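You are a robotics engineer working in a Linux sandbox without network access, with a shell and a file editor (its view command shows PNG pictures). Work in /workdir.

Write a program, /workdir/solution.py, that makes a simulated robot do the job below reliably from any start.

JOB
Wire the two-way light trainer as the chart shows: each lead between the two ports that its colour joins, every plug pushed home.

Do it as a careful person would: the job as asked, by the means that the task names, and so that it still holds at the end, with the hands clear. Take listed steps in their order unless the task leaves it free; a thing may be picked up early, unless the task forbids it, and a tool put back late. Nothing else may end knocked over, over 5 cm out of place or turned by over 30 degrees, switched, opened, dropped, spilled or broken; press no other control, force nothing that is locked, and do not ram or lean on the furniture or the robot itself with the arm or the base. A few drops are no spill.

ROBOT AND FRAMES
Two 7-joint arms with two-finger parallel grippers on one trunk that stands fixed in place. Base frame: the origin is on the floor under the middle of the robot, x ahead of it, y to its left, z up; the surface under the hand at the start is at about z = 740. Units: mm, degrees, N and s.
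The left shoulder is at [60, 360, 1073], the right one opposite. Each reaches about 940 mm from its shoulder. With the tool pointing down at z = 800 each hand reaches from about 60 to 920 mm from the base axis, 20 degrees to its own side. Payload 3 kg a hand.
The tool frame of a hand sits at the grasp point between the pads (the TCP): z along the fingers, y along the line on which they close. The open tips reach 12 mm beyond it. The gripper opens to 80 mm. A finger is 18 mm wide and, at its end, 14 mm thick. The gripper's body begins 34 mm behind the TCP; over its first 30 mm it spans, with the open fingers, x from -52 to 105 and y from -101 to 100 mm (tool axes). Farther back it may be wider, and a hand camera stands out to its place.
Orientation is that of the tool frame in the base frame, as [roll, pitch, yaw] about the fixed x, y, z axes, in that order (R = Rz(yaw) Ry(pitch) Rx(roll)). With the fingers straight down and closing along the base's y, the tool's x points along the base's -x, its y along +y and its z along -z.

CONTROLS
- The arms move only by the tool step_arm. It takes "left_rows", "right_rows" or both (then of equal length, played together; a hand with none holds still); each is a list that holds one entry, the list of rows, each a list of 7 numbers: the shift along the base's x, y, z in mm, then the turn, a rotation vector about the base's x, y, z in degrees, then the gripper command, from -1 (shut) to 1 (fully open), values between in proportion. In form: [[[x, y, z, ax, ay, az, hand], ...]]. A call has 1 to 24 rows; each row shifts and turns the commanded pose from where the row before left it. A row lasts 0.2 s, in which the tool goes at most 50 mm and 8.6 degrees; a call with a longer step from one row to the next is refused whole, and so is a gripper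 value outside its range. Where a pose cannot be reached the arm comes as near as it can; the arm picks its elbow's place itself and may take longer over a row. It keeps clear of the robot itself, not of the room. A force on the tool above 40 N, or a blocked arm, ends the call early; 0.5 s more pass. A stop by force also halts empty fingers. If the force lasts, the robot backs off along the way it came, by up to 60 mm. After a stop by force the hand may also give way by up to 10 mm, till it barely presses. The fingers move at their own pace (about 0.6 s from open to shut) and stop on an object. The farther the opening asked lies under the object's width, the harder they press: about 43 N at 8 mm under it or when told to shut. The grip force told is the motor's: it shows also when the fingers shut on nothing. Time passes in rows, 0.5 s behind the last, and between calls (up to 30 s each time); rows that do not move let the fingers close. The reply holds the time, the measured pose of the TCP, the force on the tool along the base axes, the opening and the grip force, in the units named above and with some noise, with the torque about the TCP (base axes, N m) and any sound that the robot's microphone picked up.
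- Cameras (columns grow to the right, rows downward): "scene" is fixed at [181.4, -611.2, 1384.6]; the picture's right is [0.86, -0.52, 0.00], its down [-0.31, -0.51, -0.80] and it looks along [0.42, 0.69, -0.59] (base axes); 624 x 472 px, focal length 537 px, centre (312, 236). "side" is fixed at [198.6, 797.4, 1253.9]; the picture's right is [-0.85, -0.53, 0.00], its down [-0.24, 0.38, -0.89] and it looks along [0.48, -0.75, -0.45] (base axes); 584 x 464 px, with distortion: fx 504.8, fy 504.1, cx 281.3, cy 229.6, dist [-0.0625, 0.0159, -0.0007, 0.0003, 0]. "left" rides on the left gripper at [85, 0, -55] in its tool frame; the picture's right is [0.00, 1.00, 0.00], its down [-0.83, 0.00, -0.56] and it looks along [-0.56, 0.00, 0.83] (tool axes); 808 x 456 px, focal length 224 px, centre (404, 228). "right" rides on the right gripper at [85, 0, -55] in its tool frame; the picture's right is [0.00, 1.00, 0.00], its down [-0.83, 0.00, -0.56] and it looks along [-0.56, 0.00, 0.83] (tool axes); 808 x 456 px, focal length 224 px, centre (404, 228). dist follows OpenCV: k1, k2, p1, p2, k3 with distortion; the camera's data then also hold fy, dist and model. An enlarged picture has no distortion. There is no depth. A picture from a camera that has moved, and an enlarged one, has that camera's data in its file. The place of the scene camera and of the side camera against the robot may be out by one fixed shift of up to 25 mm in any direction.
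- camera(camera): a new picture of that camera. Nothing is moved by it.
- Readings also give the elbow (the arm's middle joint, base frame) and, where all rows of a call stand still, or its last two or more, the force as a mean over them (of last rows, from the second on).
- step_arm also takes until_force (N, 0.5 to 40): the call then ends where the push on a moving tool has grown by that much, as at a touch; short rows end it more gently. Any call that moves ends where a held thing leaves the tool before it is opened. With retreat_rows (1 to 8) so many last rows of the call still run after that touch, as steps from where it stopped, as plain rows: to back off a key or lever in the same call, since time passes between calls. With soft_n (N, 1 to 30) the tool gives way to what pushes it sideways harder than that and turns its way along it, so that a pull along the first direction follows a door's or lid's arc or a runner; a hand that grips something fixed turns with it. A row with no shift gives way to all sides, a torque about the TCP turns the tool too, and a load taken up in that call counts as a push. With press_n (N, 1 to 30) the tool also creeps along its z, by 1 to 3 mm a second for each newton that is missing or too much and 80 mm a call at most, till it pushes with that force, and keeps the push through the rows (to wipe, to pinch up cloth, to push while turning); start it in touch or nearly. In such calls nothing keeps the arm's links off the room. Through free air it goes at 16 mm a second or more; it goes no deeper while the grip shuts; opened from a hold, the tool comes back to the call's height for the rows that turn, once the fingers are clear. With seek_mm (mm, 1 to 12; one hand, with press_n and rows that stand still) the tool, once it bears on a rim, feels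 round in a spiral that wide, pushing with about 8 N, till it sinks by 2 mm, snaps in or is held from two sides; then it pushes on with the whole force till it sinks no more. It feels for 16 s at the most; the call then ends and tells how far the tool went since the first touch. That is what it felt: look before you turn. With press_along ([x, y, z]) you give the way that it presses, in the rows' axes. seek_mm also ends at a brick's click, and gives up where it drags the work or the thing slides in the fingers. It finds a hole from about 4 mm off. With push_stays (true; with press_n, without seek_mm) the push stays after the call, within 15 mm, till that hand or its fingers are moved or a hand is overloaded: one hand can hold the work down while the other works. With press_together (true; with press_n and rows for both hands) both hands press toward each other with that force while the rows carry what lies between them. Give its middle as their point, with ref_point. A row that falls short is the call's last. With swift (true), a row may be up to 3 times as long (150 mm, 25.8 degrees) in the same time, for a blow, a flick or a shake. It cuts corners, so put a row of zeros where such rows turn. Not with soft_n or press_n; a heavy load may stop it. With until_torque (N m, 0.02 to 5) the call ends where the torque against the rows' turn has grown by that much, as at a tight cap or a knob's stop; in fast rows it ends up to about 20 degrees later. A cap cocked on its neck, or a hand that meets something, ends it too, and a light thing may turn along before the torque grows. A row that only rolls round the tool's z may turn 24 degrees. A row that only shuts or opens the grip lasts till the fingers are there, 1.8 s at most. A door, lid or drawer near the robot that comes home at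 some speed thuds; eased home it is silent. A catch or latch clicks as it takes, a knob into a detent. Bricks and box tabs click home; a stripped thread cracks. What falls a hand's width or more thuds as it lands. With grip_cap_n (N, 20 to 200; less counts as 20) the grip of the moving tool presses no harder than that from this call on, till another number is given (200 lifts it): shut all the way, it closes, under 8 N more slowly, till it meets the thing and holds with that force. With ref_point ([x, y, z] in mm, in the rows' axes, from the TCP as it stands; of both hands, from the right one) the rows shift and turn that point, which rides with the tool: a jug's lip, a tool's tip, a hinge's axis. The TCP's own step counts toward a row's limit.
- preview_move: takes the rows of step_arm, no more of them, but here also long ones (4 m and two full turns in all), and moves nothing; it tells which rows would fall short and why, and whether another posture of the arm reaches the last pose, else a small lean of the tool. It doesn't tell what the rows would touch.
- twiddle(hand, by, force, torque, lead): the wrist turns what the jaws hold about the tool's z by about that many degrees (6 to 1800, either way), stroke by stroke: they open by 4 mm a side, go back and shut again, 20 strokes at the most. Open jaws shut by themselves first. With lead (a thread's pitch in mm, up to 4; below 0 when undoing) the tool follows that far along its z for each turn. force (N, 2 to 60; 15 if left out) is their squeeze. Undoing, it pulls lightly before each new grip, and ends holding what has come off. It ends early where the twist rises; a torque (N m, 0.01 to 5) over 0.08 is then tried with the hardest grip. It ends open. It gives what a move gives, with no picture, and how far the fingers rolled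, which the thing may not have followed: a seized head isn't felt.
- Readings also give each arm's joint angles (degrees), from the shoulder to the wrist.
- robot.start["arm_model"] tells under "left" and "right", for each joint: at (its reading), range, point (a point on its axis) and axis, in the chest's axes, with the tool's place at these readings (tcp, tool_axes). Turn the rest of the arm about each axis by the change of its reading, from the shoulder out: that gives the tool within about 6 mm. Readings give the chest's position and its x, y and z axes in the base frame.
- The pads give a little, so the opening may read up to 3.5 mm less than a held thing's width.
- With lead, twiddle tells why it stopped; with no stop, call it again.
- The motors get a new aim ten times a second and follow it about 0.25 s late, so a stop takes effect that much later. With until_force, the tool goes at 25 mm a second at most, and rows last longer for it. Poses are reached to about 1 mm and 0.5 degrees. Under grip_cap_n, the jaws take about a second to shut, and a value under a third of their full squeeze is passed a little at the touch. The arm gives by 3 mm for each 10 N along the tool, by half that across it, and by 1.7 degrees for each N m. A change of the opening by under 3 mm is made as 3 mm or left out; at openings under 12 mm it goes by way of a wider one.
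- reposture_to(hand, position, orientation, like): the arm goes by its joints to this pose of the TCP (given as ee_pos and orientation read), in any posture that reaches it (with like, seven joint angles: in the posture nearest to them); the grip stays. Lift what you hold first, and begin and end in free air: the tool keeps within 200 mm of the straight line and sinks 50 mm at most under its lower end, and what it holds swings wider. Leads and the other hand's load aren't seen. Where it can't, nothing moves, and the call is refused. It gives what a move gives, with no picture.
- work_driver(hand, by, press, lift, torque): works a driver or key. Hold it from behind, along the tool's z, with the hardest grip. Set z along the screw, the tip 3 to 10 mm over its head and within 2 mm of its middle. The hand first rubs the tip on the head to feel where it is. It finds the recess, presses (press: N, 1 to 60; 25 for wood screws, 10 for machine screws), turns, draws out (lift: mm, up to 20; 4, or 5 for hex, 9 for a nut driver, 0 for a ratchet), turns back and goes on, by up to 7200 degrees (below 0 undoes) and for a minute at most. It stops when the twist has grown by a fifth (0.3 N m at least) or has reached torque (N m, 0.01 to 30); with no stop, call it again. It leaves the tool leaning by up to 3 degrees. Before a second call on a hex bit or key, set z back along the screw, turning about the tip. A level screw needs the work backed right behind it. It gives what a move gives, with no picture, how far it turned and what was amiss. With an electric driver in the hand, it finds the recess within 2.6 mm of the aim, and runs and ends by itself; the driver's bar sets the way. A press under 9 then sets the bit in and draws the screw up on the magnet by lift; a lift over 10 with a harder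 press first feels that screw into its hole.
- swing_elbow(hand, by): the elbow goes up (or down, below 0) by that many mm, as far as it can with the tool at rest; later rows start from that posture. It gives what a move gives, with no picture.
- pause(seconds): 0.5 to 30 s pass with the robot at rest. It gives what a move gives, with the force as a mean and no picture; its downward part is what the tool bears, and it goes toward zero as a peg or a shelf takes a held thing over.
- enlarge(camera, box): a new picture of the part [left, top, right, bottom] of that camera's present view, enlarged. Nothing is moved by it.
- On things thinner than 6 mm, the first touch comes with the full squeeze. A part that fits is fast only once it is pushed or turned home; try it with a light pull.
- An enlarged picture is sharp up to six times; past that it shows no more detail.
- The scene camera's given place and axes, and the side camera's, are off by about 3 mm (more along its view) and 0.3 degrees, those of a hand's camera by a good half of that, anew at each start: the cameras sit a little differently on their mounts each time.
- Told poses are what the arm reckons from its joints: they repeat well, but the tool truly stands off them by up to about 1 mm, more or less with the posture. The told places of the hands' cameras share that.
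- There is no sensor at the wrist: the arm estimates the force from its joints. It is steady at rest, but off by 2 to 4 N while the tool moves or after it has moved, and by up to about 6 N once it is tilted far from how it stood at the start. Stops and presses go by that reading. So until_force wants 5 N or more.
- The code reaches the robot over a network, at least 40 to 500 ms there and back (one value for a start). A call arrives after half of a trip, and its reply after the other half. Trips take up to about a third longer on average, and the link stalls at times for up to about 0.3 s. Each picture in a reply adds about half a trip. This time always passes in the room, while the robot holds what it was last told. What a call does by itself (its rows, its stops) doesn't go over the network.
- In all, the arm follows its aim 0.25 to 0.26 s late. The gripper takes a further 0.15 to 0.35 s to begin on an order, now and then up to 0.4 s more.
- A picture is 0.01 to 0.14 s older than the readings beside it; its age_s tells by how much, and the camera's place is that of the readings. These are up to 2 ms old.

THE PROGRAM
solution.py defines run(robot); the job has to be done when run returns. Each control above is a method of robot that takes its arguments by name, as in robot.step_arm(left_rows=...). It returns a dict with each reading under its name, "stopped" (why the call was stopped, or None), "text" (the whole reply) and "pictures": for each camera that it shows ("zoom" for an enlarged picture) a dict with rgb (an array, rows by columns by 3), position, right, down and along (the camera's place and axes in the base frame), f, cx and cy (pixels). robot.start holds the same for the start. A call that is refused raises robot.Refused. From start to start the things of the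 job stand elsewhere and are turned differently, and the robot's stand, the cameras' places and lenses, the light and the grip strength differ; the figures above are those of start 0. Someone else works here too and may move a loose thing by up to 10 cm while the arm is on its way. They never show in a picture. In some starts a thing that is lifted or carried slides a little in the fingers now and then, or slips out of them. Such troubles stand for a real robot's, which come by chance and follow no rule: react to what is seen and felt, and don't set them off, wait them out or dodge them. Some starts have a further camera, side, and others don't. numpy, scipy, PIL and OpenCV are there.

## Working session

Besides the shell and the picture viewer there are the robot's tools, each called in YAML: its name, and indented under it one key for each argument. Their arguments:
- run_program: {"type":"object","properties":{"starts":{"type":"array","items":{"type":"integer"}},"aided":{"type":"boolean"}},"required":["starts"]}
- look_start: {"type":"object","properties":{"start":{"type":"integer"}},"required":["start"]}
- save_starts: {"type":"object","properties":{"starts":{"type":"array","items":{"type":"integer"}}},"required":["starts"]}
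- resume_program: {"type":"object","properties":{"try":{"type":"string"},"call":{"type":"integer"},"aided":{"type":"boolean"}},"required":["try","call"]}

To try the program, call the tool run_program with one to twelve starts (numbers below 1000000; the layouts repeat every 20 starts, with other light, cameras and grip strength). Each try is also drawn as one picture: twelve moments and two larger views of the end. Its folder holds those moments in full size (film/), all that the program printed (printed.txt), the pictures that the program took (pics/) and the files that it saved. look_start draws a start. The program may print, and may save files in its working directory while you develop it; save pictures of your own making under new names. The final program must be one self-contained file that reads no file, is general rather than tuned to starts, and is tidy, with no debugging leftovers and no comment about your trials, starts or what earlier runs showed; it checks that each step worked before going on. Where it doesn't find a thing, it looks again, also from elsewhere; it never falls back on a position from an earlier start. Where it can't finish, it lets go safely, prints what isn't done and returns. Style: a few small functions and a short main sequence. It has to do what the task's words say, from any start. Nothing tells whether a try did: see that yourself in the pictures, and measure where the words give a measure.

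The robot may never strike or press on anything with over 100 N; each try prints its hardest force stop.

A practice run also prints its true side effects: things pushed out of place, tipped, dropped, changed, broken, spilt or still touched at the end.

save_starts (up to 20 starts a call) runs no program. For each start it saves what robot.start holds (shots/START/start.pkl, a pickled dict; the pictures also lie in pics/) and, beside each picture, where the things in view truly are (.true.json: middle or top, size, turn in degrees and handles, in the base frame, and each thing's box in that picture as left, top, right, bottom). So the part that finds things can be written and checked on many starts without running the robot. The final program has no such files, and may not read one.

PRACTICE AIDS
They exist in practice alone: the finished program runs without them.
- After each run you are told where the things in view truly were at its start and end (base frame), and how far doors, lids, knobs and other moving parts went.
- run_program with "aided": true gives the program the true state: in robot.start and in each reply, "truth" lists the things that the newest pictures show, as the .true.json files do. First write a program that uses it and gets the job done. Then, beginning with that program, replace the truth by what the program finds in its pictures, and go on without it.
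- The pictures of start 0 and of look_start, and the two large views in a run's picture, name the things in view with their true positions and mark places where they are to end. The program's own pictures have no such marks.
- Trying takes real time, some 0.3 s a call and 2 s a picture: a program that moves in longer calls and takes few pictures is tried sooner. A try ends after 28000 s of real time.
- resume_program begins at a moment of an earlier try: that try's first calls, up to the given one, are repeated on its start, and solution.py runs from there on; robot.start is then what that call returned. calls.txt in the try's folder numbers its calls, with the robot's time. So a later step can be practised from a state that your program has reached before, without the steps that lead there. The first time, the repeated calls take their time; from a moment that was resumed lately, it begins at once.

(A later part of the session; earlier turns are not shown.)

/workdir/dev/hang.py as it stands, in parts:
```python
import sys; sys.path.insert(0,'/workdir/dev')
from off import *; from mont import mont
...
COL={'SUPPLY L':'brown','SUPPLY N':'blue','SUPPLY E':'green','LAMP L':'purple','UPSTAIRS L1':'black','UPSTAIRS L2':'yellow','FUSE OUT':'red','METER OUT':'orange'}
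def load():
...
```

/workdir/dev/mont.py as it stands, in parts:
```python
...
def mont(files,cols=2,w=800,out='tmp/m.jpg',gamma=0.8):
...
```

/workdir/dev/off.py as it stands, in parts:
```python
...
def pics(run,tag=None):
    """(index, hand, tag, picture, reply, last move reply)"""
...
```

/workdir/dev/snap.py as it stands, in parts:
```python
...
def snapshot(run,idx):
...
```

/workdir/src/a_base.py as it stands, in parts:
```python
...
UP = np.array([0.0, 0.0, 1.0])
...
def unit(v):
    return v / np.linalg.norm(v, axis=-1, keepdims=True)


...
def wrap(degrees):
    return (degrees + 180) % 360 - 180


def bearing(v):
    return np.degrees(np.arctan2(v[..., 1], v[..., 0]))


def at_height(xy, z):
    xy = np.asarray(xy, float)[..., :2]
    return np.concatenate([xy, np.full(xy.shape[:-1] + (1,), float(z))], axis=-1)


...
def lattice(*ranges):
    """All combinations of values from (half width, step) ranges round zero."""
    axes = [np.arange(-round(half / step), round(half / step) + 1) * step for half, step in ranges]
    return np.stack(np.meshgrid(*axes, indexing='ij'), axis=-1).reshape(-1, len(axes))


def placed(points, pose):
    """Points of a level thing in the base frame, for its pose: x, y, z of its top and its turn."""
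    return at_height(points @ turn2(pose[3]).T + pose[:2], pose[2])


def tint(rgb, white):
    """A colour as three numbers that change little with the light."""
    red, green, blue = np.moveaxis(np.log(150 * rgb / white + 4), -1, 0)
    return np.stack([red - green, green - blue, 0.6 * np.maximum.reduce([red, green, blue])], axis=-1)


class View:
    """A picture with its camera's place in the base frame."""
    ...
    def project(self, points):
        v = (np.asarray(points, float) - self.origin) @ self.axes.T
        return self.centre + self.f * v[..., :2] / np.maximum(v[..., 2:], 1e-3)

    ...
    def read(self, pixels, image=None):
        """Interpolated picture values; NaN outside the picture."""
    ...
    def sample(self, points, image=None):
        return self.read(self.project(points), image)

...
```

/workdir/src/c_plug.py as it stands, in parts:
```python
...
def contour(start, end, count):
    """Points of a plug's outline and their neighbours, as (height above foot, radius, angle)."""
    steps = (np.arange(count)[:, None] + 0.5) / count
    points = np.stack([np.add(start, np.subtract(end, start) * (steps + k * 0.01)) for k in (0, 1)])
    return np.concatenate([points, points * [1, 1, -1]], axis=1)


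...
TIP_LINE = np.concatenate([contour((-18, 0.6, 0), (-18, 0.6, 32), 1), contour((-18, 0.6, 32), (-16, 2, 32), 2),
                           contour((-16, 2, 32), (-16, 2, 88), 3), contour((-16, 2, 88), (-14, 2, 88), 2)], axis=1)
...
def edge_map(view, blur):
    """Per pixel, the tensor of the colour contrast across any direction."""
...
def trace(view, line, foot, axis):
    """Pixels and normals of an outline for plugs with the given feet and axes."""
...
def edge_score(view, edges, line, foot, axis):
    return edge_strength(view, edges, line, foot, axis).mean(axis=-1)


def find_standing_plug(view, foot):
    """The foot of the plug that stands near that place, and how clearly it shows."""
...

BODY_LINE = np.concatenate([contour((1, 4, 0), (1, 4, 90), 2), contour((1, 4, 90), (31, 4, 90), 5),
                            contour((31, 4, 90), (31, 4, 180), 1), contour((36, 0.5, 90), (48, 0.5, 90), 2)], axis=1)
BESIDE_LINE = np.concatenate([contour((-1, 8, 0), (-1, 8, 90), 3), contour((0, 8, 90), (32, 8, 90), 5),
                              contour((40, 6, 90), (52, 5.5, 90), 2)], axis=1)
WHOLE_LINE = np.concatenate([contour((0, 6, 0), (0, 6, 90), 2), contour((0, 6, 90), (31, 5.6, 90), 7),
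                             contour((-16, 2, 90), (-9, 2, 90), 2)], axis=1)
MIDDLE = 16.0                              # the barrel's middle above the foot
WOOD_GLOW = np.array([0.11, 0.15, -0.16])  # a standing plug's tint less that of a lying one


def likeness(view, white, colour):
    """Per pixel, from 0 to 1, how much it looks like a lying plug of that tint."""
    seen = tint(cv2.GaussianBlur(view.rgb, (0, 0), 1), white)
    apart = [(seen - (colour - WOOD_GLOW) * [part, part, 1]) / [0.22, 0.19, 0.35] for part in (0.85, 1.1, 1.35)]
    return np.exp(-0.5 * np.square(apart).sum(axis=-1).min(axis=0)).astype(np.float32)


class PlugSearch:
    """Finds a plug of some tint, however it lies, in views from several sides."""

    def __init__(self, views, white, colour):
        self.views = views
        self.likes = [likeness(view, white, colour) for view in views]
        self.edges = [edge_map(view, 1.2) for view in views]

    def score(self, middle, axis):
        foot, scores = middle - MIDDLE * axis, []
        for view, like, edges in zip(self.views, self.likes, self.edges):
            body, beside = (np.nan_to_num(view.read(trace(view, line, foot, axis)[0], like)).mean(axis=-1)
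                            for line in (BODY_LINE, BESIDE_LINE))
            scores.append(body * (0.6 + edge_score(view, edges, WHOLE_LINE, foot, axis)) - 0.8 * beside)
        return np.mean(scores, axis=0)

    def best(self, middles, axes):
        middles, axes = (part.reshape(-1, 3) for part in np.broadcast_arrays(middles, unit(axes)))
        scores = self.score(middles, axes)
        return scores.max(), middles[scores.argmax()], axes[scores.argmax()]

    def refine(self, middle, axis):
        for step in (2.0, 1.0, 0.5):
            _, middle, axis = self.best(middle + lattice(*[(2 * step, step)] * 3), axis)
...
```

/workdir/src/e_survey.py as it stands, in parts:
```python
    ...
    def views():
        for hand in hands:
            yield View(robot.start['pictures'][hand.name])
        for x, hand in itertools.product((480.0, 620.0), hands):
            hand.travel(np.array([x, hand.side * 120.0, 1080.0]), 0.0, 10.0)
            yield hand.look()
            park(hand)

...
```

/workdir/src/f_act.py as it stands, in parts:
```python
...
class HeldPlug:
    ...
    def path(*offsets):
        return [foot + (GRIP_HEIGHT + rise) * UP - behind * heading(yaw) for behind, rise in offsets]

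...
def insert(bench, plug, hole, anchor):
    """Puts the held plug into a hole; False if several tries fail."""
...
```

View /workdir/tmp/a.jpg

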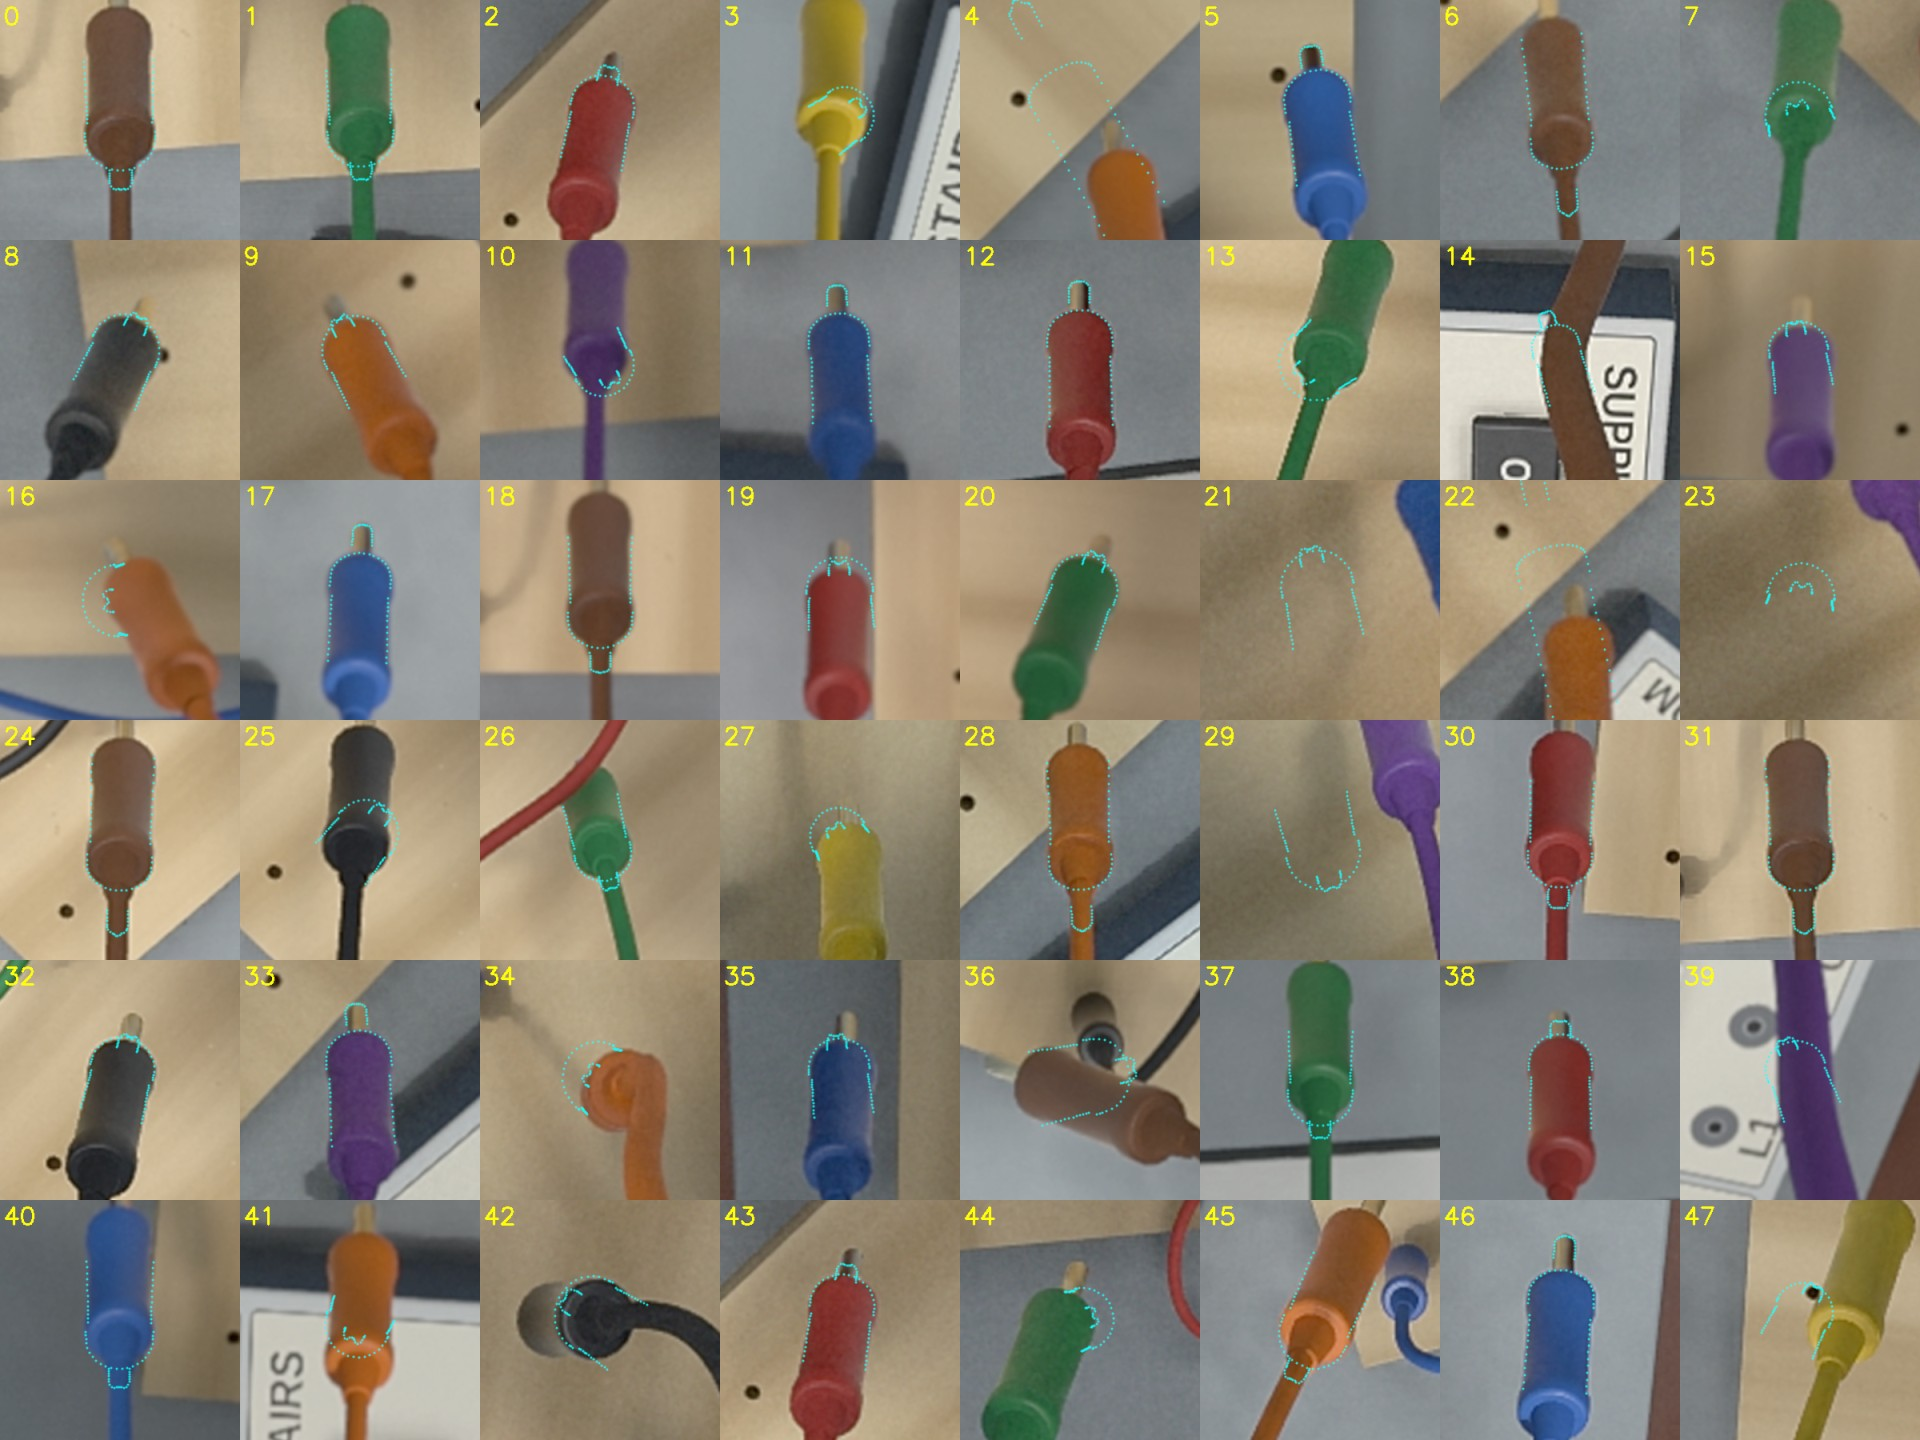

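```bash
cd /workdir && cat > tmp/t.py <<'E'
import sys; sys.path.insert(0,'/workdir/dev')
from hang import *
# a standing rack plug seen from the side, rectified
P=pics('030_start2','stand'); import snap
S=snap.snapshot('030_start2',60); ims=[]
for run,i,h,foot in (('030_start2',122,'right',np.array([609,-181,762.])),('030_start2',111,'right',np.array([524,-181,762.])),('030_start2',54,'right',np.array([524,-181,762.]))):
    p=min(pics(run),key=lambda p:abs(p[0]-i)); v=View(p[3],S['mount'][h])
    foot=find_standing_plug(v,foot)[0]
    across=unit(np.cross(UP,v.origin-foot)); H,R=np.mgrid[60:-6:-0.1,-12:12:0.1]
    im=np.nan_to_num(v.sample(foot+H[...,None]*UP+R[...,None]*across)).astype(np.uint8)[:,:,::-1].copy()
    for hh in range(0,60,4): cv2.line(im,(0,600-10*hh),(30,600-10*hh),(0,255,255)); cv2.putText(im,str(hh),(0,598-10*hh),0,.4,(0,255,255))
    for r in (-6,-4,-2,2,4,6): im[::8,120+10*r]=(0,255,255)
    ims.append(im); print(np.degrees(np.arccos(unit(v.origin-foot-20*UP)[2])))
D=load()
for i in (11,12,17,46):
    s=D[i]; pic,pos,rot,T=s['shots'][1]; v=View(pic,s['mount']); ax=np.cos(np.radians(T['tilt']))*UP+np.sin(np.radians(T['tilt']))*unit(at_height(rot.apply([-1,0,0]),0)); foot=T['centre']-11*ax
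    across=unit(np.cross(ax,v.origin-foot)); H,R=np.mgrid[56:-24:-0.1,-12:12:0.1]
    im=np.nan_to_num(v.sample(foot+H[...,None]*ax+R[...,None]*across)).astype(np.uint8)[:,:,::-1].copy()
    for hh in range(-20,56,4): cv2.line(im,(0,560-10*hh),(30,560-10*hh),(0,255,255)); cv2.putText(im,str(hh),(0,558-10*hh),0,.4,(0,255,255))
    for r in (-6,-4,-2,2,4,6): im[::8,120+10*r]=(0,255,255)
    ims.append(im)
mont(ims,7,240,out='/workdir/tmp/a.jpg',gamma=.7)
E
python3 tmp/t.py
```

```text
86.76942155298616
53.0663600229834
44.4683649174815
```

View /workdir/tmp/a.jpg

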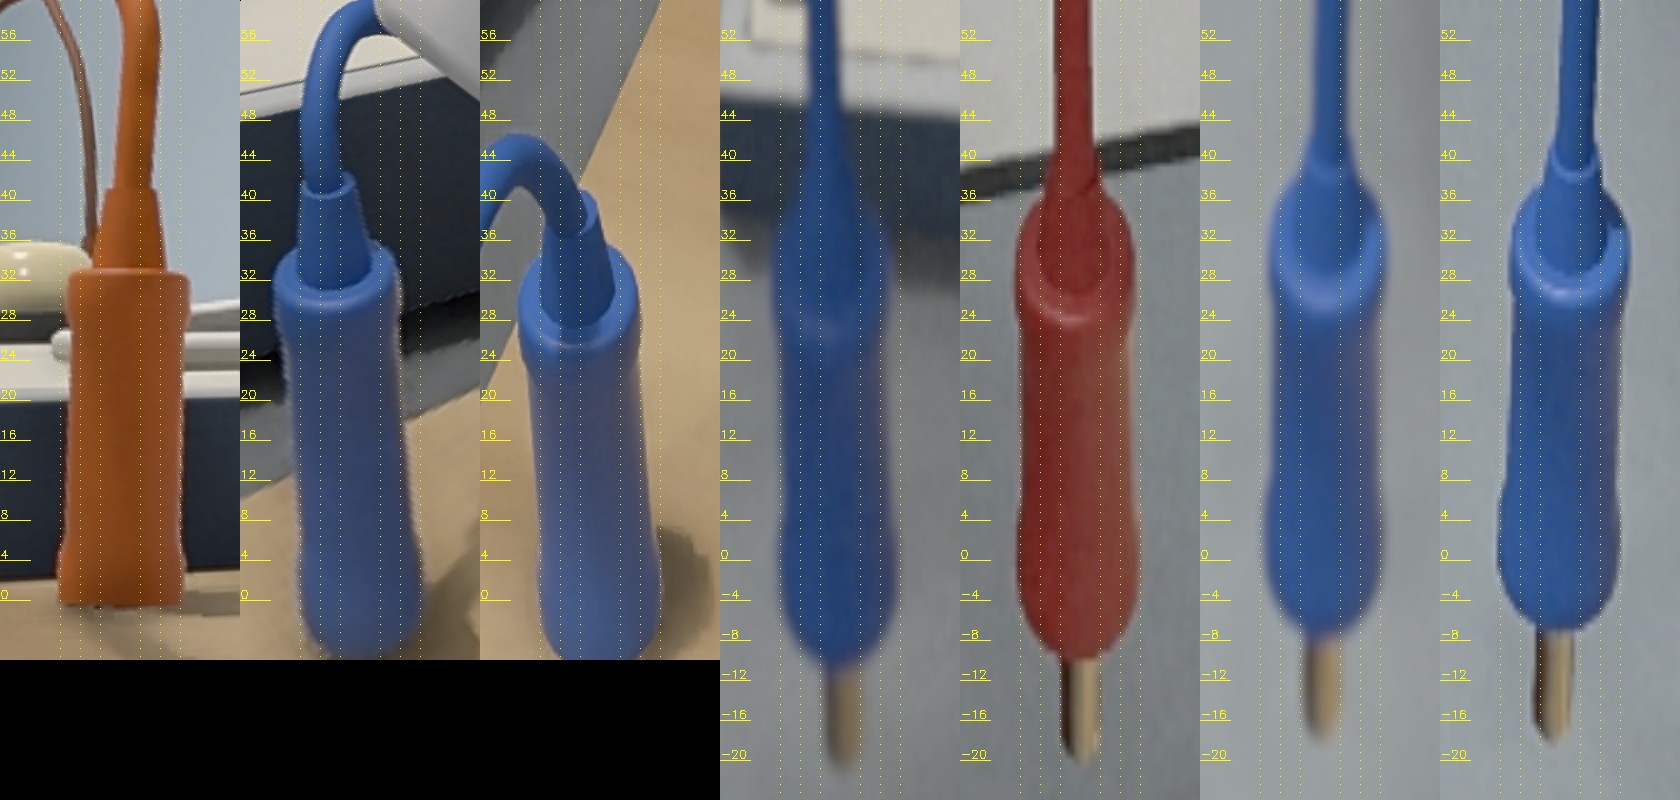

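```bash
cd /workdir && cat dev/find_test.py dev/drops.py | head -70; cat > tmp/t.py <<'E'
import sys; sys.path.insert(0,'/workdir/dev')
from hang import *
D=load()
for c in COL.values():
  for s in [s for s in D if s['col']==c and s['askew']<60][:3]:
    pic,pos,rot,T=s['shots'][2]; v=View(pic,s['mount']); t=tint(cv2.GaussianBlur(v.rgb,(0,0),1),s['white'])
    wood=np.nanmedian(v.sample(placed(lattice((150,5),(80,5)),s['rack']),t),axis=0)
    d=np.linalg.norm(t-s['colour'],axis=-1)-np.linalg.norm(t-wood,axis=-1); d[330:]=9; d[:,:280]=9; d[:,530:]=9
    k=np.unravel_index(ndimage.maximum_filter(d,21).argmin(),d.shape); p=t[k[0]-10:k[0]+11,k[1]-10:k[1]+11].reshape(-1,3)
    print(c,s['colour'],'seen',np.median(p,axis=0)-s['colour'],p.std(0),'wood',wood)
E
python3 tmp/t.py
```

```text
import sys; sys.path.insert(0,'/workdir/dev')
from drops import *
if os.path.exists('/workdir/tmp/loose.py'): exec(open('/workdir/tmp/loose.py').read())
D=load(); sub=[int(x) for x in sys.argv[1].split(',')]; ids=[int(x) for x in sys.argv[2:]] or [i for i in range(len(D)) if i not in(3,10,18,29,31,34,6,17,49)]
ims=[]; t0=time.time()
for i in ids:
    d=D[i]; V=[View(d['pics'][k],d['mount'][d['hand']]) for k in sub]
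    S=PlugSearch(V,d['white'][d['hand']],d['leads'][d['lead']][2])
    def allowed(p):
        q=(p[...,:2]-d['T'][:2])@turn2(d['T'][3]); on=(q[...,0]>-82)&(q[...,0]<138)&(abs(q[...,1])<170)
        return (np.linalg.norm(p-d['anchor']-22*UP,axis=-1)>22)&(q[...,0]<210)&(p[...,2]>np.where(on,782,740))
    s,m,a=S.anywhere((d['spot']+d['anchor'])/2,180,allowed); sa=S.score(d['anchor']+16*UP,UP)
    e='' if not d['true'] else f"err {(m-5*a-d['true']['centre']).round()} dt {np.degrees(np.arccos(a[2]))-d['true']['tilt']:.0f}"
    print(i,d['name'][:3],f'{s:.2f} anc {sa:.2f} t{np.degrees(np.arccos(a[2])):.0f}',e,end=' | ')
    v=V[1]; im=d['pics'][sub[1]]['rgb'][:,:,::-1].copy(); p=v.project(m).astype(int)
    cv2.line(im,tuple(map(int,v.project(m-34*a))),tuple(map(int,v.project(m+24*a))),(255,255,255),1); cv2.circle(im,tuple(map(int,v.project(m-34*a))),3,(0,0,255),-1)
    im=np.pad(im,((100,100),(100,100),(0,0))); p=np.clip(p,0,[808,456]); im=im[p[1]+20:p[1]+180,p[0]+20:p[0]+180].copy(); cv2.putText(im,f'{i} {s:.2f}',(2,14),0,.5,(0,255,255),1); ims.append(im)
print(time.time()-t0); mont(ims,9,190,out='/workdir/tmp/a.jpg',gamma=.7)
import sys; sys.path.insert(0,'/workdir/dev')
from miss import *
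NAMES='red green black brown blue orange purple yellow'.split()
def load():
    if os.path.exists('/workdir/tmp/drops.pkl'): return pickle.load(open('/workdir/tmp/drops.pkl','rb'))
    out=[]
    for f in sorted(glob.glob('/workdir/runs/029_start*/drops.pkl'),key=lambda f:int(f.split('start')[1].split('/')[0])):
        run=f.split('/')[-2]; P=pics(run,'search'); C=calls(run)
        for d in pickle.load(open(f,'rb')):
            d['run']=run; mine=[p for p in P if d['calls'][0]<=p[0]<d['calls'][1]]
            d['pics']=[]
            for p in mine:
                pos,rot=pose(p[5],p[1]); d['pics'].append({**p[3],'position':pos+rot.apply(d['camera'][p[1]]['position'])})
            ports,holes,col=d['leads'][d['lead']]
            d['name']={(10,11):'red',(2,4):'green',(6,13):'black',(0,9):'brown',(1,3):'blue',(12,15):'orange',(5,8):'purple',(7,14):'yellow'}[tuple(ports)]
            H=np.concatenate([placed(PORTS,d['T'])]+[placed(RACK_HOLES,r) for r in d['racks']]); d['anchor']=H[holes[0]]; d['hole']=holes[0]
            T=[t for p in mine for t in p[4]['truth'] if t['name']==d['name']+' plug']
            T=[t for t in T if np.linalg.norm(np.array(t['centre'])-d['anchor']-11*UP)>8]
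            d['true']=T[-1] if T else None
            out.append(d)
    pickle.dump(out,open('/workdir/tmp/drops.pkl','wb')); return out
if __name__=='__main__':
    for i,d in enumerate(load()):
        t=d['true']; s=''
        if t: c=np.array(t['centre']); s=f"{c} tilt {t['tilt']} span {np.linalg.norm((c-d['anchor'])[:2]):.0f} from drop {np.linalg.norm((c-d['spot'])[:2]):.0f}"
        print(i,d['run'][9:],d['calls'][0],d['name'],d['hand'][0],'anchor',d['hole'],d['anchor'].round(),'spot',d['spot'].round(),s)
brown [0.44 0.47 2.59] seen [ 0.01 -0.05 -0.05] [0.03 0.07 0.05] wood [0.15 0.24 2.9 ]
brown [0.45 0.47 2.59] seen [-0.   -0.02 -0.01] [0.03 0.03 0.04] wood [0.14 0.24 2.98]
brown [0.43 0.43 2.61] seen [ 0.05 -0.06 -0.09] [0.04 0.07 0.04] wood [0.14 0.24 2.91]
blue [-0.13 -0.5   2.6 ] seen [-0.35 -0.21  0.  ] [0.11 0.06 0.04] wood [0.17 0.26 2.93]
blue [-0.24 -0.51  2.62] seen [-0.27 -0.19  0.12] [0.14 0.08 0.04] wood [0.15 0.27 3.05]
blue [-0.12 -0.45  2.57] seen [-0.19 -0.13  0.01] [0.06 0.04 0.03] wood [0.15 0.26 2.99]
green [-0.65  0.52  2.59] seen [-0.08  0.08 -0.05] [0.07 0.02 0.02] wood [0.15 0.25 2.86]
green [-0.9   0.52  2.62] seen [ 0.3   0.04 -0.14] [0.09 0.03 0.02] wood [0.14 0.23 2.83]
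green [-0.63  0.53  2.56] seen [nan nan nan] [nan nan nan] wood [0.15 0.25 2.9 ]
purple [ 0.46 -0.72  2.49] seen [ 0.04  0.07 -0.04] [0.03 0.05 0.03] wood [0.16 0.24 2.8 ]
purple [ 0.46 -0.76  2.67] seen [-0.02  0.16 -0.1 ] [0.03 0.03 0.02] wood [0.15 0.26 2.98]
purple [ 0.46 -0.77  2.55] seen [ 0.03 -0.05  0.13] [0.03 0.07 0.05] wood [0.16 0.26 2.95]
black [0.05 0.01 2.11] seen [-0.27 -0.28  0.11] [0.04 0.04 0.05] wood [0.15 0.25 2.79]
black [0.07 0.02 2.14] seen [-0.28 -0.28  0.12] [0.04 0.04 0.04] wood [0.16 0.25 2.84]
yellow [0.25 1.61 2.92] seen [-0.02 -0.06 -0.02] [0.01 0.19 0.08] wood [0.16 0.24 3.08]
yellow [0.24 1.52 2.88] seen [ 0.   -0.06  0.05] [0.02 0.18 0.07] wood [0.15 0.24 3.01]
red [0.82 0.28 2.74] seen [ 0.29 -0.19  0.01] [0.09 0.03 0.02] wood [0.16 0.26 2.96]
red [0.92 0.22 2.71] seen [ 0.14 -0.1  -0.04] [0.06 0.06 0.04] wood [0.15 0.25 2.88]
red [1.01 0.24 2.72] seen [ 0.11 -0.08 -0.1 ] [0.09 0.04 0.02] wood [0.15 0.26 2.8 ]
orange [0.72 0.69 2.93] seen [0.03 0.45 0.1 ] [0.02 0.07 0.07] wood [0.16 0.26 3.11]
orange [0.69 0.67 2.78] seen [ 0.03  0.45 -0.  ] [0.03 0.09 0.03] wood [0.16 0.27 2.96]
orange [0.69 0.73 2.84] seen [0.08 0.43 0.19] [0.05 0.17 0.1 ] wood [0.14 0.25 2.99]
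numpy/_core/fromnumeric.py:3860: RuntimeWarning: Mean of empty slice.
  return _methods._mean(a, axis=axis, dtype=dtype,
numpy/_core/_methods.py:136: RuntimeWarning: invalid value encountered in divide
  ret = um.true_divide(
numpy/_core/_methods.py:222: RuntimeWarning: Degrees of freedom <= 0 for slice
  ret = _var(a, axis=axis, dtype=dtype, out=out, ddof=ddof,
numpy/_core/_methods.py:180: RuntimeWarning: invalid value encountered in divide
  arrmean = um.true_divide(arrmean, div, out=arrmean,
numpy/_core/_methods.py:211: RuntimeWarning: invalid value encountered in divide
  ret = um.true_divide(
```

```bash
cd /workdir && python3 - <<'E'
p='src/c_plug.py'; s=open(p).read()
a=s.index("BODY_LINE =")
s=s[:a]+'''BODY_LINE = np.concatenate([contour((1, 4, 0), (1, 4, 90), 2), contour((1, 4, 90), (31, 4, 90), 5),
                            contour((31, 4, 90), (31, 4, 180), 1), contour((36, 0.5, 90), (52, 0.5, 90), 3)], axis=1)
BESIDE_LINE = np.concatenate([contour((-1, 7.5, 0), (-1, 7.5, 90), 3), contour((0, 7.5, 90), (32, 7.5, 90), 4),
                              contour((40, 5.5, 90), (52, 5, 90), 2), contour((-12, 1, 90), (-18, 1, 90), 2)], axis=1)
WHOLE_LINE = np.concatenate([contour((0, 6, 0), (0, 6, 90), 6), contour((0, 6, 90), (4, 6, 90), 1),
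                             contour((7, 5.5, 90), (26, 5.5, 90), 5), contour((28, 5.9, 90), (32, 5.9, 90), 1),
                             contour((32, 5.8, 90), (32, 5.8, 140), 4), contour((38, 2.8, 90), (40, 2.5, 90), 1),
                             contour((-16, 2, 90), (-11, 2, 90), 2), TIP_LINE[:, :4]], axis=1)
MIDDLE = 16.0  # the barrel's middle above the foot
GLOW = np.array([0.05, 0.07, -0.08])  # what the rack's wood adds to a plug's tint
BACKGROUNDS = (((0.16, 0.26, 2.85), (0.07, 0.09, 0.4)), ((-0.1, -0.1, 2.8), (0.2, 0.2, 0.22)))  # wood; grey or white


def likeness(view, white, colour, others):
    """Per pixel, from 0 to 1, how likely it shows a lead of that tint rather than another lead or what lies behind."""
    def near(centre, spread):
        return np.exp(-0.5 * np.square((seen - centre) / spread).sum(axis=-1))

    seen = tint(cv2.GaussianBlur(view.rgb, (0, 0), 1), white)
    own = near(colour - GLOW, 0.3)
    rest = sum(near(other - GLOW, 0.3) for other in others) + 3 * sum(near(*model) for model in BACKGROUNDS)
    return (own / (own + rest + 0.05)).astype(np.float32)


class PlugSearch:
    """Finds a plug of some tint, however it lies or hangs, in one view or several."""

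    def __init__(self, views, white, colour, others):
        self.views = views
        self.likes = [likeness(view, white, colour, others) for view in views]
        self.edges = {blur: [edge_map(view, blur) for view in views] for blur in (2.4, 1.2)}

    def best(self, middles, axes, blur=2.4):
        """Of these poses, the one that fits best: its score, the barrel's middle, and its axis."""
        middles, axes = (part.reshape(-1, 3) for part in np.broadcast_arrays(middles, unit(axes)))
        feet, scores = middles - MIDDLE * axes, 0
        for view, like, edges in zip(self.views, self.likes, self.edges[blur]):
            body, beside = (np.nan_to_num(view.read(trace(view, line, feet, axes)[0], like)).mean(axis=-1)
                            for line in (BODY_LINE, BESIDE_LINE))
            scores = scores + (body - beside) * (0.4 + edge_score(view, edges, WHOLE_LINE, feet, axes))
        return scores.max() / len(self.views), middles[scores.argmax()], axes[scores.argmax()]

    def refine(self, middle, axis):
        sight = unit(middle - self.views[0].origin)
        across = unit(np.cross(sight, axis))
        along = np.cross(across, sight)
        for step, blur in ((1.5, 2.4), (0.8, 2.4), (0.4, 1.2), (0.2, 1.2), (0.12, 1.2)):
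            q = step * lattice((2, 1), (2, 1), (18, 6), (0.12, 0.06), (0.12, 0.06))
            score, middle, axis = self.best(middle + q[:, :3] @ [across, along, sight],
                                            axis + q[:, 3:] @ [across, np.cross(across, axis)], blur)
        return score, middle, axis

    def find(self, grid, least_rise):
        """The same, near the places of a grid that are not NaN, for an axis that rises by at least that much."""
        solid = 0
        for view, like in zip(self.views, self.likes):
            scale = view.f / np.linalg.norm(np.nanmean(grid, axis=(0, 1, 2)) - view.origin)
            barrels = ndimage.minimum_filter(like - ndimage.grey_opening(like, int(22 * scale)), int(6 * scale))
            solid = solid + np.sqrt(np.nan_to_num(view.sample(np.nan_to_num(grid), barrels)))
        solid = ndimage.gaussian_filter(solid, 1) * np.isfinite(grid[..., 0])
        peaks = np.argsort(-solid * (solid == ndimage.maximum_filter(solid, 7)), axis=None)[:8]
        axes = lattice(*[(1, 0.2)] * 3)
        axes = unit(axes[np.abs(axes).max(axis=1) > 0.99])
        axes = axes[axes[:, 2] > least_rise]
        starts = [self.best(peak + np.arange(-15, 16, 3)[:, None, None] * ways, ways)
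                  for peak in grid.reshape(-1, 3)[peaks] for ways in np.array_split(axes, 3)]
        return max((self.refine(*start[1:]) for start in sorted(starts, key=lambda start: -start[0])[:6]),
                   key=lambda fit: fit[0])
'''
open(p,'w').write(s)
E
cat > dev/hang_test.py <<'E'
from hang import *
import time
D=load(); ims=[]; E=[]; K=int(sys.argv[1]); t0=time.time()
ids=[int(x) for x in sys.argv[2:]] or range(len(D))
for i in ids:
    s=D[i]; sh=s['shots']; pic,pos,rot,T=sh[K]; v=View(pic,s['mount'])
    others=[np.mean([o['colour'] for o in D if o['col']==c],axis=0) for c in COL.values() if c!=s['col']]
    grid=np.mgrid[-90:90:2,-90:90:2,0:1].transpose(1,2,3,0)+pos-215*UP
    grid[np.linalg.norm(v.project(grid)-v.project(pos+rot.apply([0,0,18])),axis=-1)<130]=np.nan
    sc,mid,ax=PlugSearch([v],s['white'],s['colour'],others).find(grid,0.72)
    txt=f'{i} {s["col"]} sc {sc:.2f} tilt {np.degrees(np.arccos(ax[2])):.0f} dir {wrap(bearing(ax)-bearing(rot.apply([-1,0,0]))):.0f}'
    if T:
        e=mid-5*ax-T['centre']; u=unit(mid-v.origin); E.append((np.linalg.norm(e-(e@u)*u),e@u,np.degrees(np.arccos(ax[2]))-T['tilt'])); txt+=f' | true {T["tilt"]} lat {E[-1][0]:.1f} depth {E[-1][1]:.0f}'
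    if sys.argv[2:] or sc<.7 or (T and (E[-1][0]>2 or abs(E[-1][1])>15)): print(txt)
    im=cv2.resize(pic['rgb'][:,:,::-1],None,fx=3,fy=3,interpolation=cv2.INTER_CUBIC)
    for x in trace(v,WHOLE_LINE,mid-16*ax,ax)[0]: cv2.circle(im,tuple((3*x).astype(int)),1,(255,255,0),-1)
    c=(3*v.project(mid-5*ax)).astype(int); im=cv2.getRectSubPix(im,(340,340),(float(c[0]),float(c[1]))); cv2.putText(im,f'{i} {sc:.2f}',(4,30),0,1,(0,255,255),2); ims.append(im)
mont(ims,8,240,out='/workdir/tmp/a.jpg',gamma=.7); print(np.percentile(E,[10,50,90],axis=0).T,time.time()-t0)
E
OMP_NUM_THREADS=1 python3 dev/hang_test.py 2
```

```text
0 brown sc 0.40 tilt 31 dir 1 | true 16 lat 1.2 depth 36
4 orange sc 0.55 tilt 17 dir 11
6 brown sc 0.38 tilt 25 dir 2 | true 16 lat 1.2 depth 24
7 green sc 0.89 tilt 19 dir -4 | true 15 lat 1.1 depth 27
8 black sc 0.80 tilt 18 dir -38 | true 15 lat 0.8 depth 21
11 blue sc 0.88 tilt 17 dir 2 | true 15 lat 1.3 depth 16
14 brown sc 0.39 tilt 21 dir 68 | true 16 lat 1.2 depth 20
16 orange sc 0.56 tilt 18 dir 46
17 blue sc 0.94 tilt 20 dir -7 | true 15 lat 0.3 depth 27
18 brown sc 0.27 tilt 25 dir 1 | true 16 lat 0.7 depth 17
19 red sc 0.80 tilt 19 dir 1 | true 16 lat 0.8 depth 18
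22 orange sc 0.52 tilt 15 dir -0
24 brown sc 0.43 tilt 19 dir 1 | true 17 lat 1.1 depth 9
25 black sc 0.76 tilt 21 dir -3 | true 17 lat 0.7 depth 19
26 green sc 0.54 tilt 49 dir 178 | true 63 lat 171.6 depth 107
28 orange sc 0.56 tilt 32 dir -41
31 brown sc 0.39 tilt 27 dir 3 | true 16 lat 1.1 depth 23
32 black sc 0.77 tilt 20 dir -18 | true 16 lat 0.2 depth 16
34 orange sc 0.47 tilt 9 dir 171
36 brown sc 0.47 tilt 31 dir 94 | true 32 lat 1.1 depth 4
38 red sc 0.64 tilt 14 dir 0 | true 14 lat 0.7 depth 6
39 purple sc 0.58 tilt 22 dir -143
41 orange sc 0.68 tilt 24 dir -3
42 black sc 0.62 tilt 22 dir 130 | true 17 lat 0.1 depth 24
45 orange sc 0.69 tilt 15 dir -37
[[ 0.3   0.78  1.3 ]
 [ 6.22 11.8  26.65]
 [ 0.05  2.14  9.1 ]] 140.53332138061523
```

View /workdir/tmp/a.jpg

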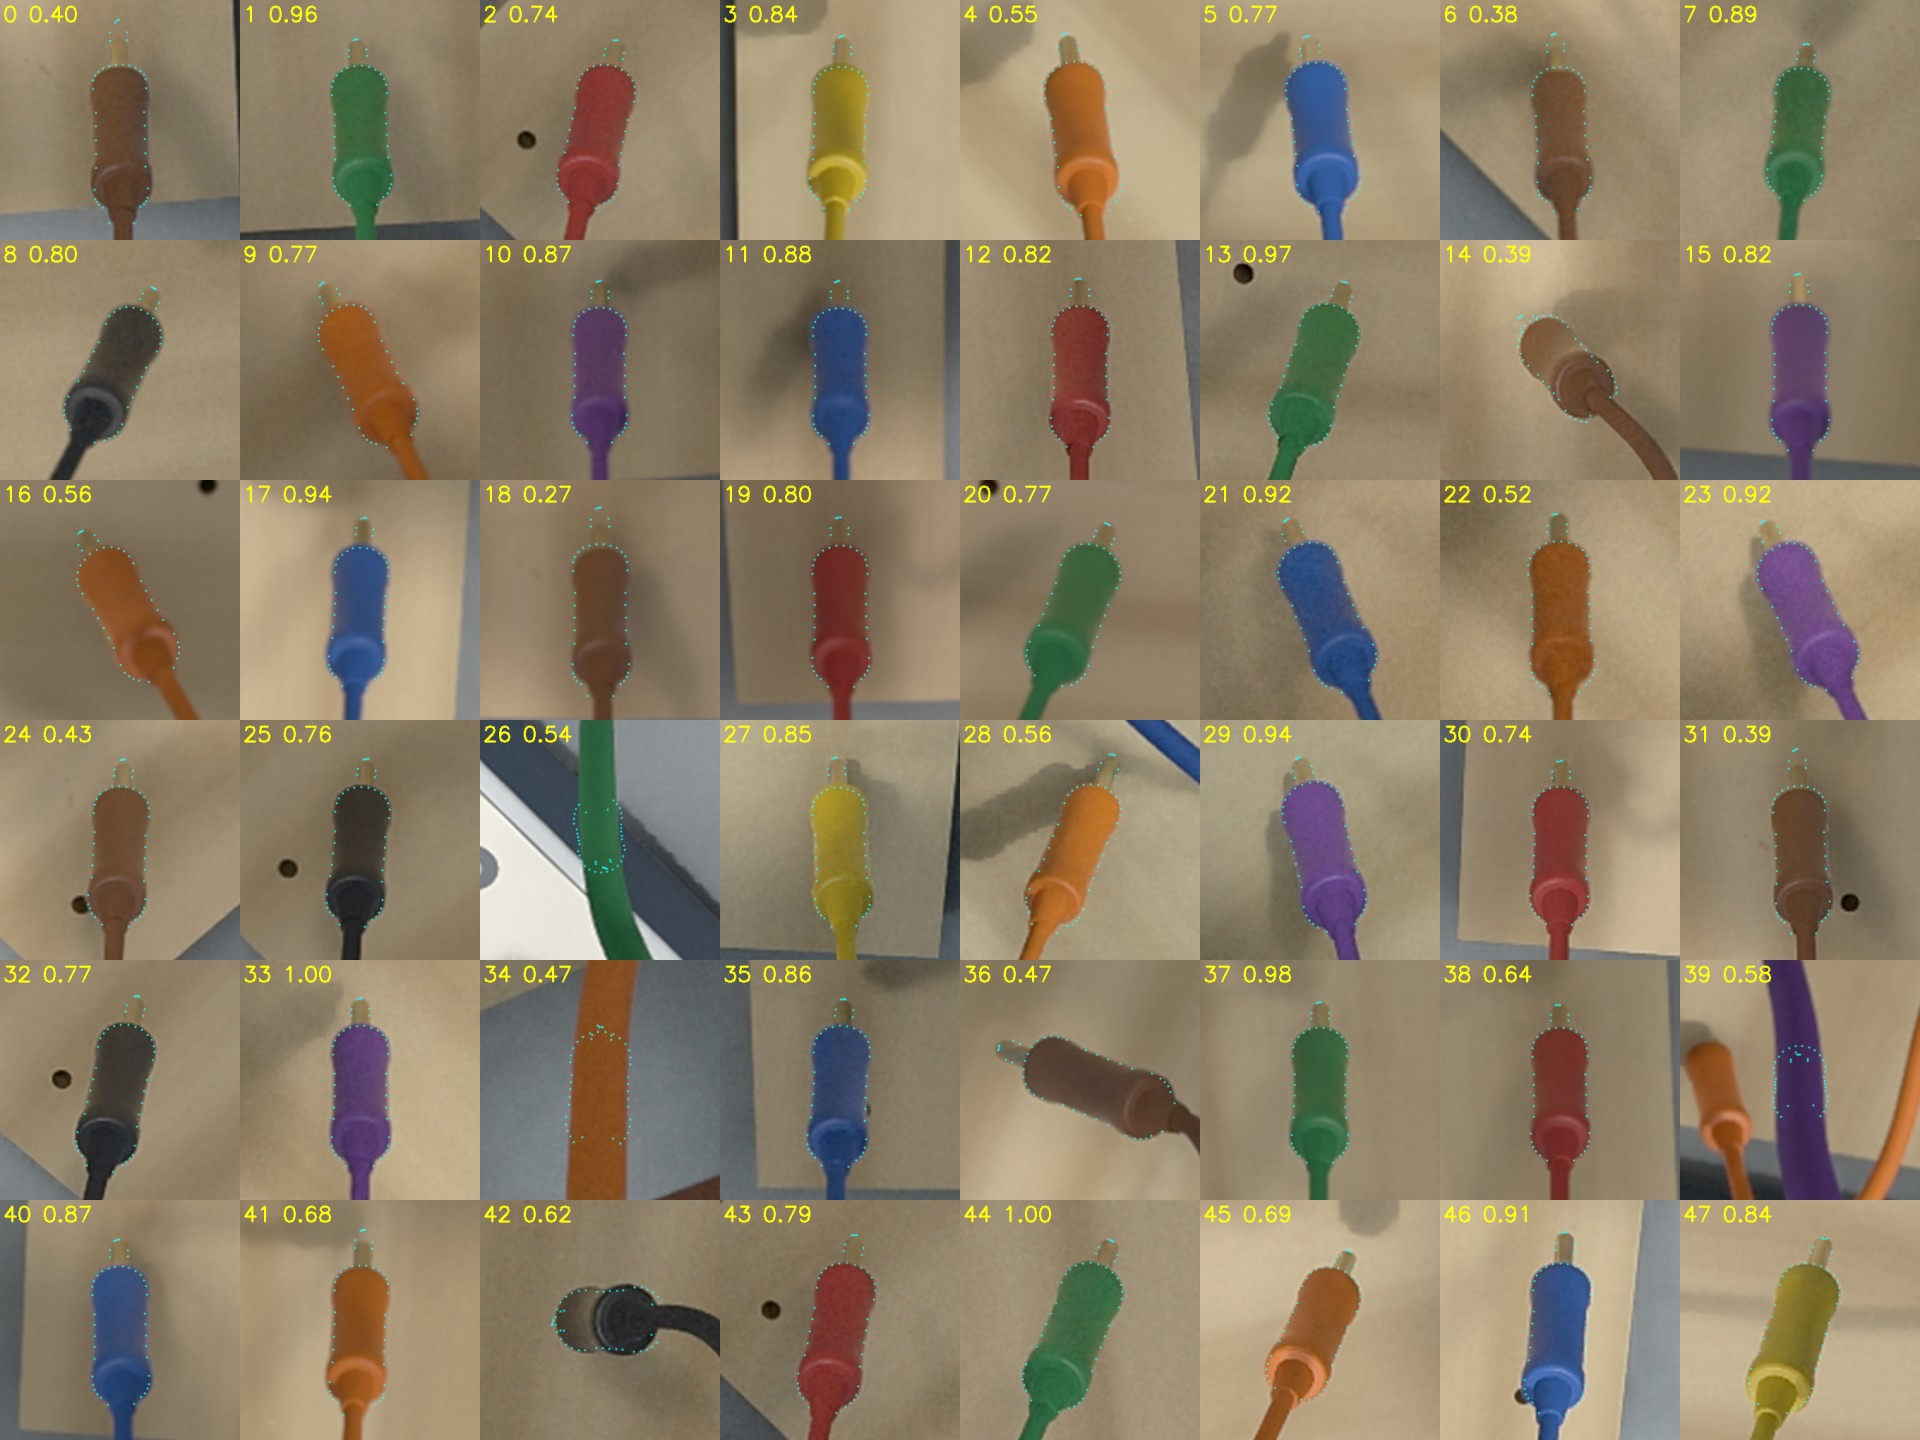

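```bash
cd /workdir && python3 - <<'E'
p='src/c_plug.py'; s=open(p).read()
s=s.replace('''BESIDE_LINE = np.concatenate([contour((-1, 7.5, 0), (-1, 7.5, 90), 3), contour((0, 7.5, 90), (32, 7.5, 90), 4),
                              contour((40, 5.5, 90), (52, 5, 90), 2), contour((-12, 1, 90), (-18, 1, 90), 2)], axis=1)
''','''BESIDE_LINE = np.concatenate([contour((0, 7.5, 90), (32, 7.5, 90), 4), contour((40, 5.5, 90), (52, 5, 90), 2)], axis=1)
END_LINE = contour((-1, 7.5, 0), (-1, 7.5, 60), 3)
''')
a=s.index("class PlugSearch"); b=s.index("    def find(self, grid")
s=s[:a]+'''class PlugSearch:
    """Finds a plug of some tint, however it lies or hangs, in one view or several."""

    def __init__(self, views, white, colour, others):
        self.views = views
        self.likes = [likeness(view, white, colour, others) for view in views]
        self.coarse, self.fine = ([edge_map(view, blur) for view in views] for blur in (2.4, 1.2))

    def by_colour(self, feet, axes):
        scores = []
        for view, like, edges in zip(self.views, self.likes, self.coarse):
            body, beside, end = (np.nan_to_num(view.read(trace(view, line, feet, axes)[0], like)).mean(axis=-1)
                                 for line in (BODY_LINE, BESIDE_LINE, END_LINE))
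            scores.append((body - 0.6 * (beside + end)) * (0.4 + edge_score(view, edges, WHOLE_LINE, feet, axes)))
        return np.mean(scores, axis=0)

    def by_outline(self, feet, axes):
        return sum(edge_score(view, edges, WHOLE_LINE, feet, axes) for view, edges in zip(self.views, self.fine))

    def best(self, score, middles, axes):
        """Of these poses, the one that fits best: its score, the barrel's middle, and its axis."""
        middles, axes = (part.reshape(-1, 3) for part in np.broadcast_arrays(middles, unit(axes)))
        scores = score(middles - MIDDLE * axes, axes)
        return scores.max(), middles[scores.argmax()], axes[scores.argmax()]

    def refine(self, score, middle, axis, steps):
        sight = unit(middle - self.views[0].origin)
        across = unit(np.cross(sight, axis))
        for step in steps:
            q = step * lattice((2, 1), (2, 1), (24, 8), (0.12, 0.06), (0.12, 0.06))
            fit = self.best(score, middle + q[:, :3] @ [across, np.cross(across, sight), sight],
                            axis + q[:, 3:] @ [across, np.cross(across, axis)])
            _, middle, axis = fit
        return fit

'''+s[b:]
a=s.index("        starts = [self.best(peak")
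s=s[:a]+'''        starts = [self.best(self.by_colour, peak + np.arange(-15, 16, 3)[:, None, None] * ways, ways)
                  for peak in grid.reshape(-1, 3)[peaks] for ways in np.array_split(axes, 3)]
        fits = [self.refine(self.by_colour, *start[1:], (1.5, 0.8)) for start in sorted(starts, key=lambda fit: -fit[0])[:6]]
        score, middle, axis = max(fits, key=lambda fit: fit[0])
        return (score, *self.refine(self.by_outline, middle, axis, (0.5, 0.4, 0.3, 0.2, 0.1))[1:])
'''
open(p,'w').write(s)
E
OMP_NUM_THREADS=1 python3 dev/hang_test.py 2
```

```text
0 brown sc 0.38 tilt 25 dir -179 | true 16 lat 12.4 depth -14
4 orange sc 0.58 tilt 15 dir 8
5 blue sc 0.91 tilt 4 dir -56 | true 16 lat 2.3 depth 19
6 brown sc 0.36 tilt 17 dir 0 | true 16 lat 0.8 depth 8
11 blue sc 0.92 tilt 3 dir 174 | true 15 lat 4.2 depth 14
14 brown sc 0.41 tilt 16 dir 80 | true 16 lat 1.5 depth -1
16 orange sc 0.59 tilt 5 dir 93
18 brown sc 0.25 tilt 24 dir 179 | true 16 lat 11.9 depth -9
20 green sc 0.83 tilt 2 dir -107 | true 16 lat 2.5 depth 24
21 blue sc 0.97 tilt 2 dir 79 | true 19 lat 3.3 depth 18
22 orange sc 0.53 tilt 15 dir -3
24 brown sc 0.53 tilt 46 dir 173 | true 17 lat 90.8 depth 97
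26 green sc 0.72 tilt 11 dir 153 | true 63 lat 20.7 depth 26
28 orange sc 0.64 tilt 17 dir -80
31 brown sc 0.36 tilt 58 dir -177 | true 16 lat 7.0 depth 13
34 orange sc 0.57 tilt 15 dir 157
36 brown sc 0.46 tilt 33 dir 93 | true 32 lat 1.0 depth 4
38 red sc 0.64 tilt 14 dir 0 | true 14 lat 0.8 depth 5
41 orange sc 0.70 tilt 16 dir -6
42 black sc 0.79 tilt 15 dir -175 | true 17 lat 3.4 depth -16
45 orange sc 0.69 tilt 15 dir -37
[[  0.41   1.04  11.91]
 [ -0.9    7.56  18.95]
 [-12.     0.47   7.69]] 88.90425562858582
```

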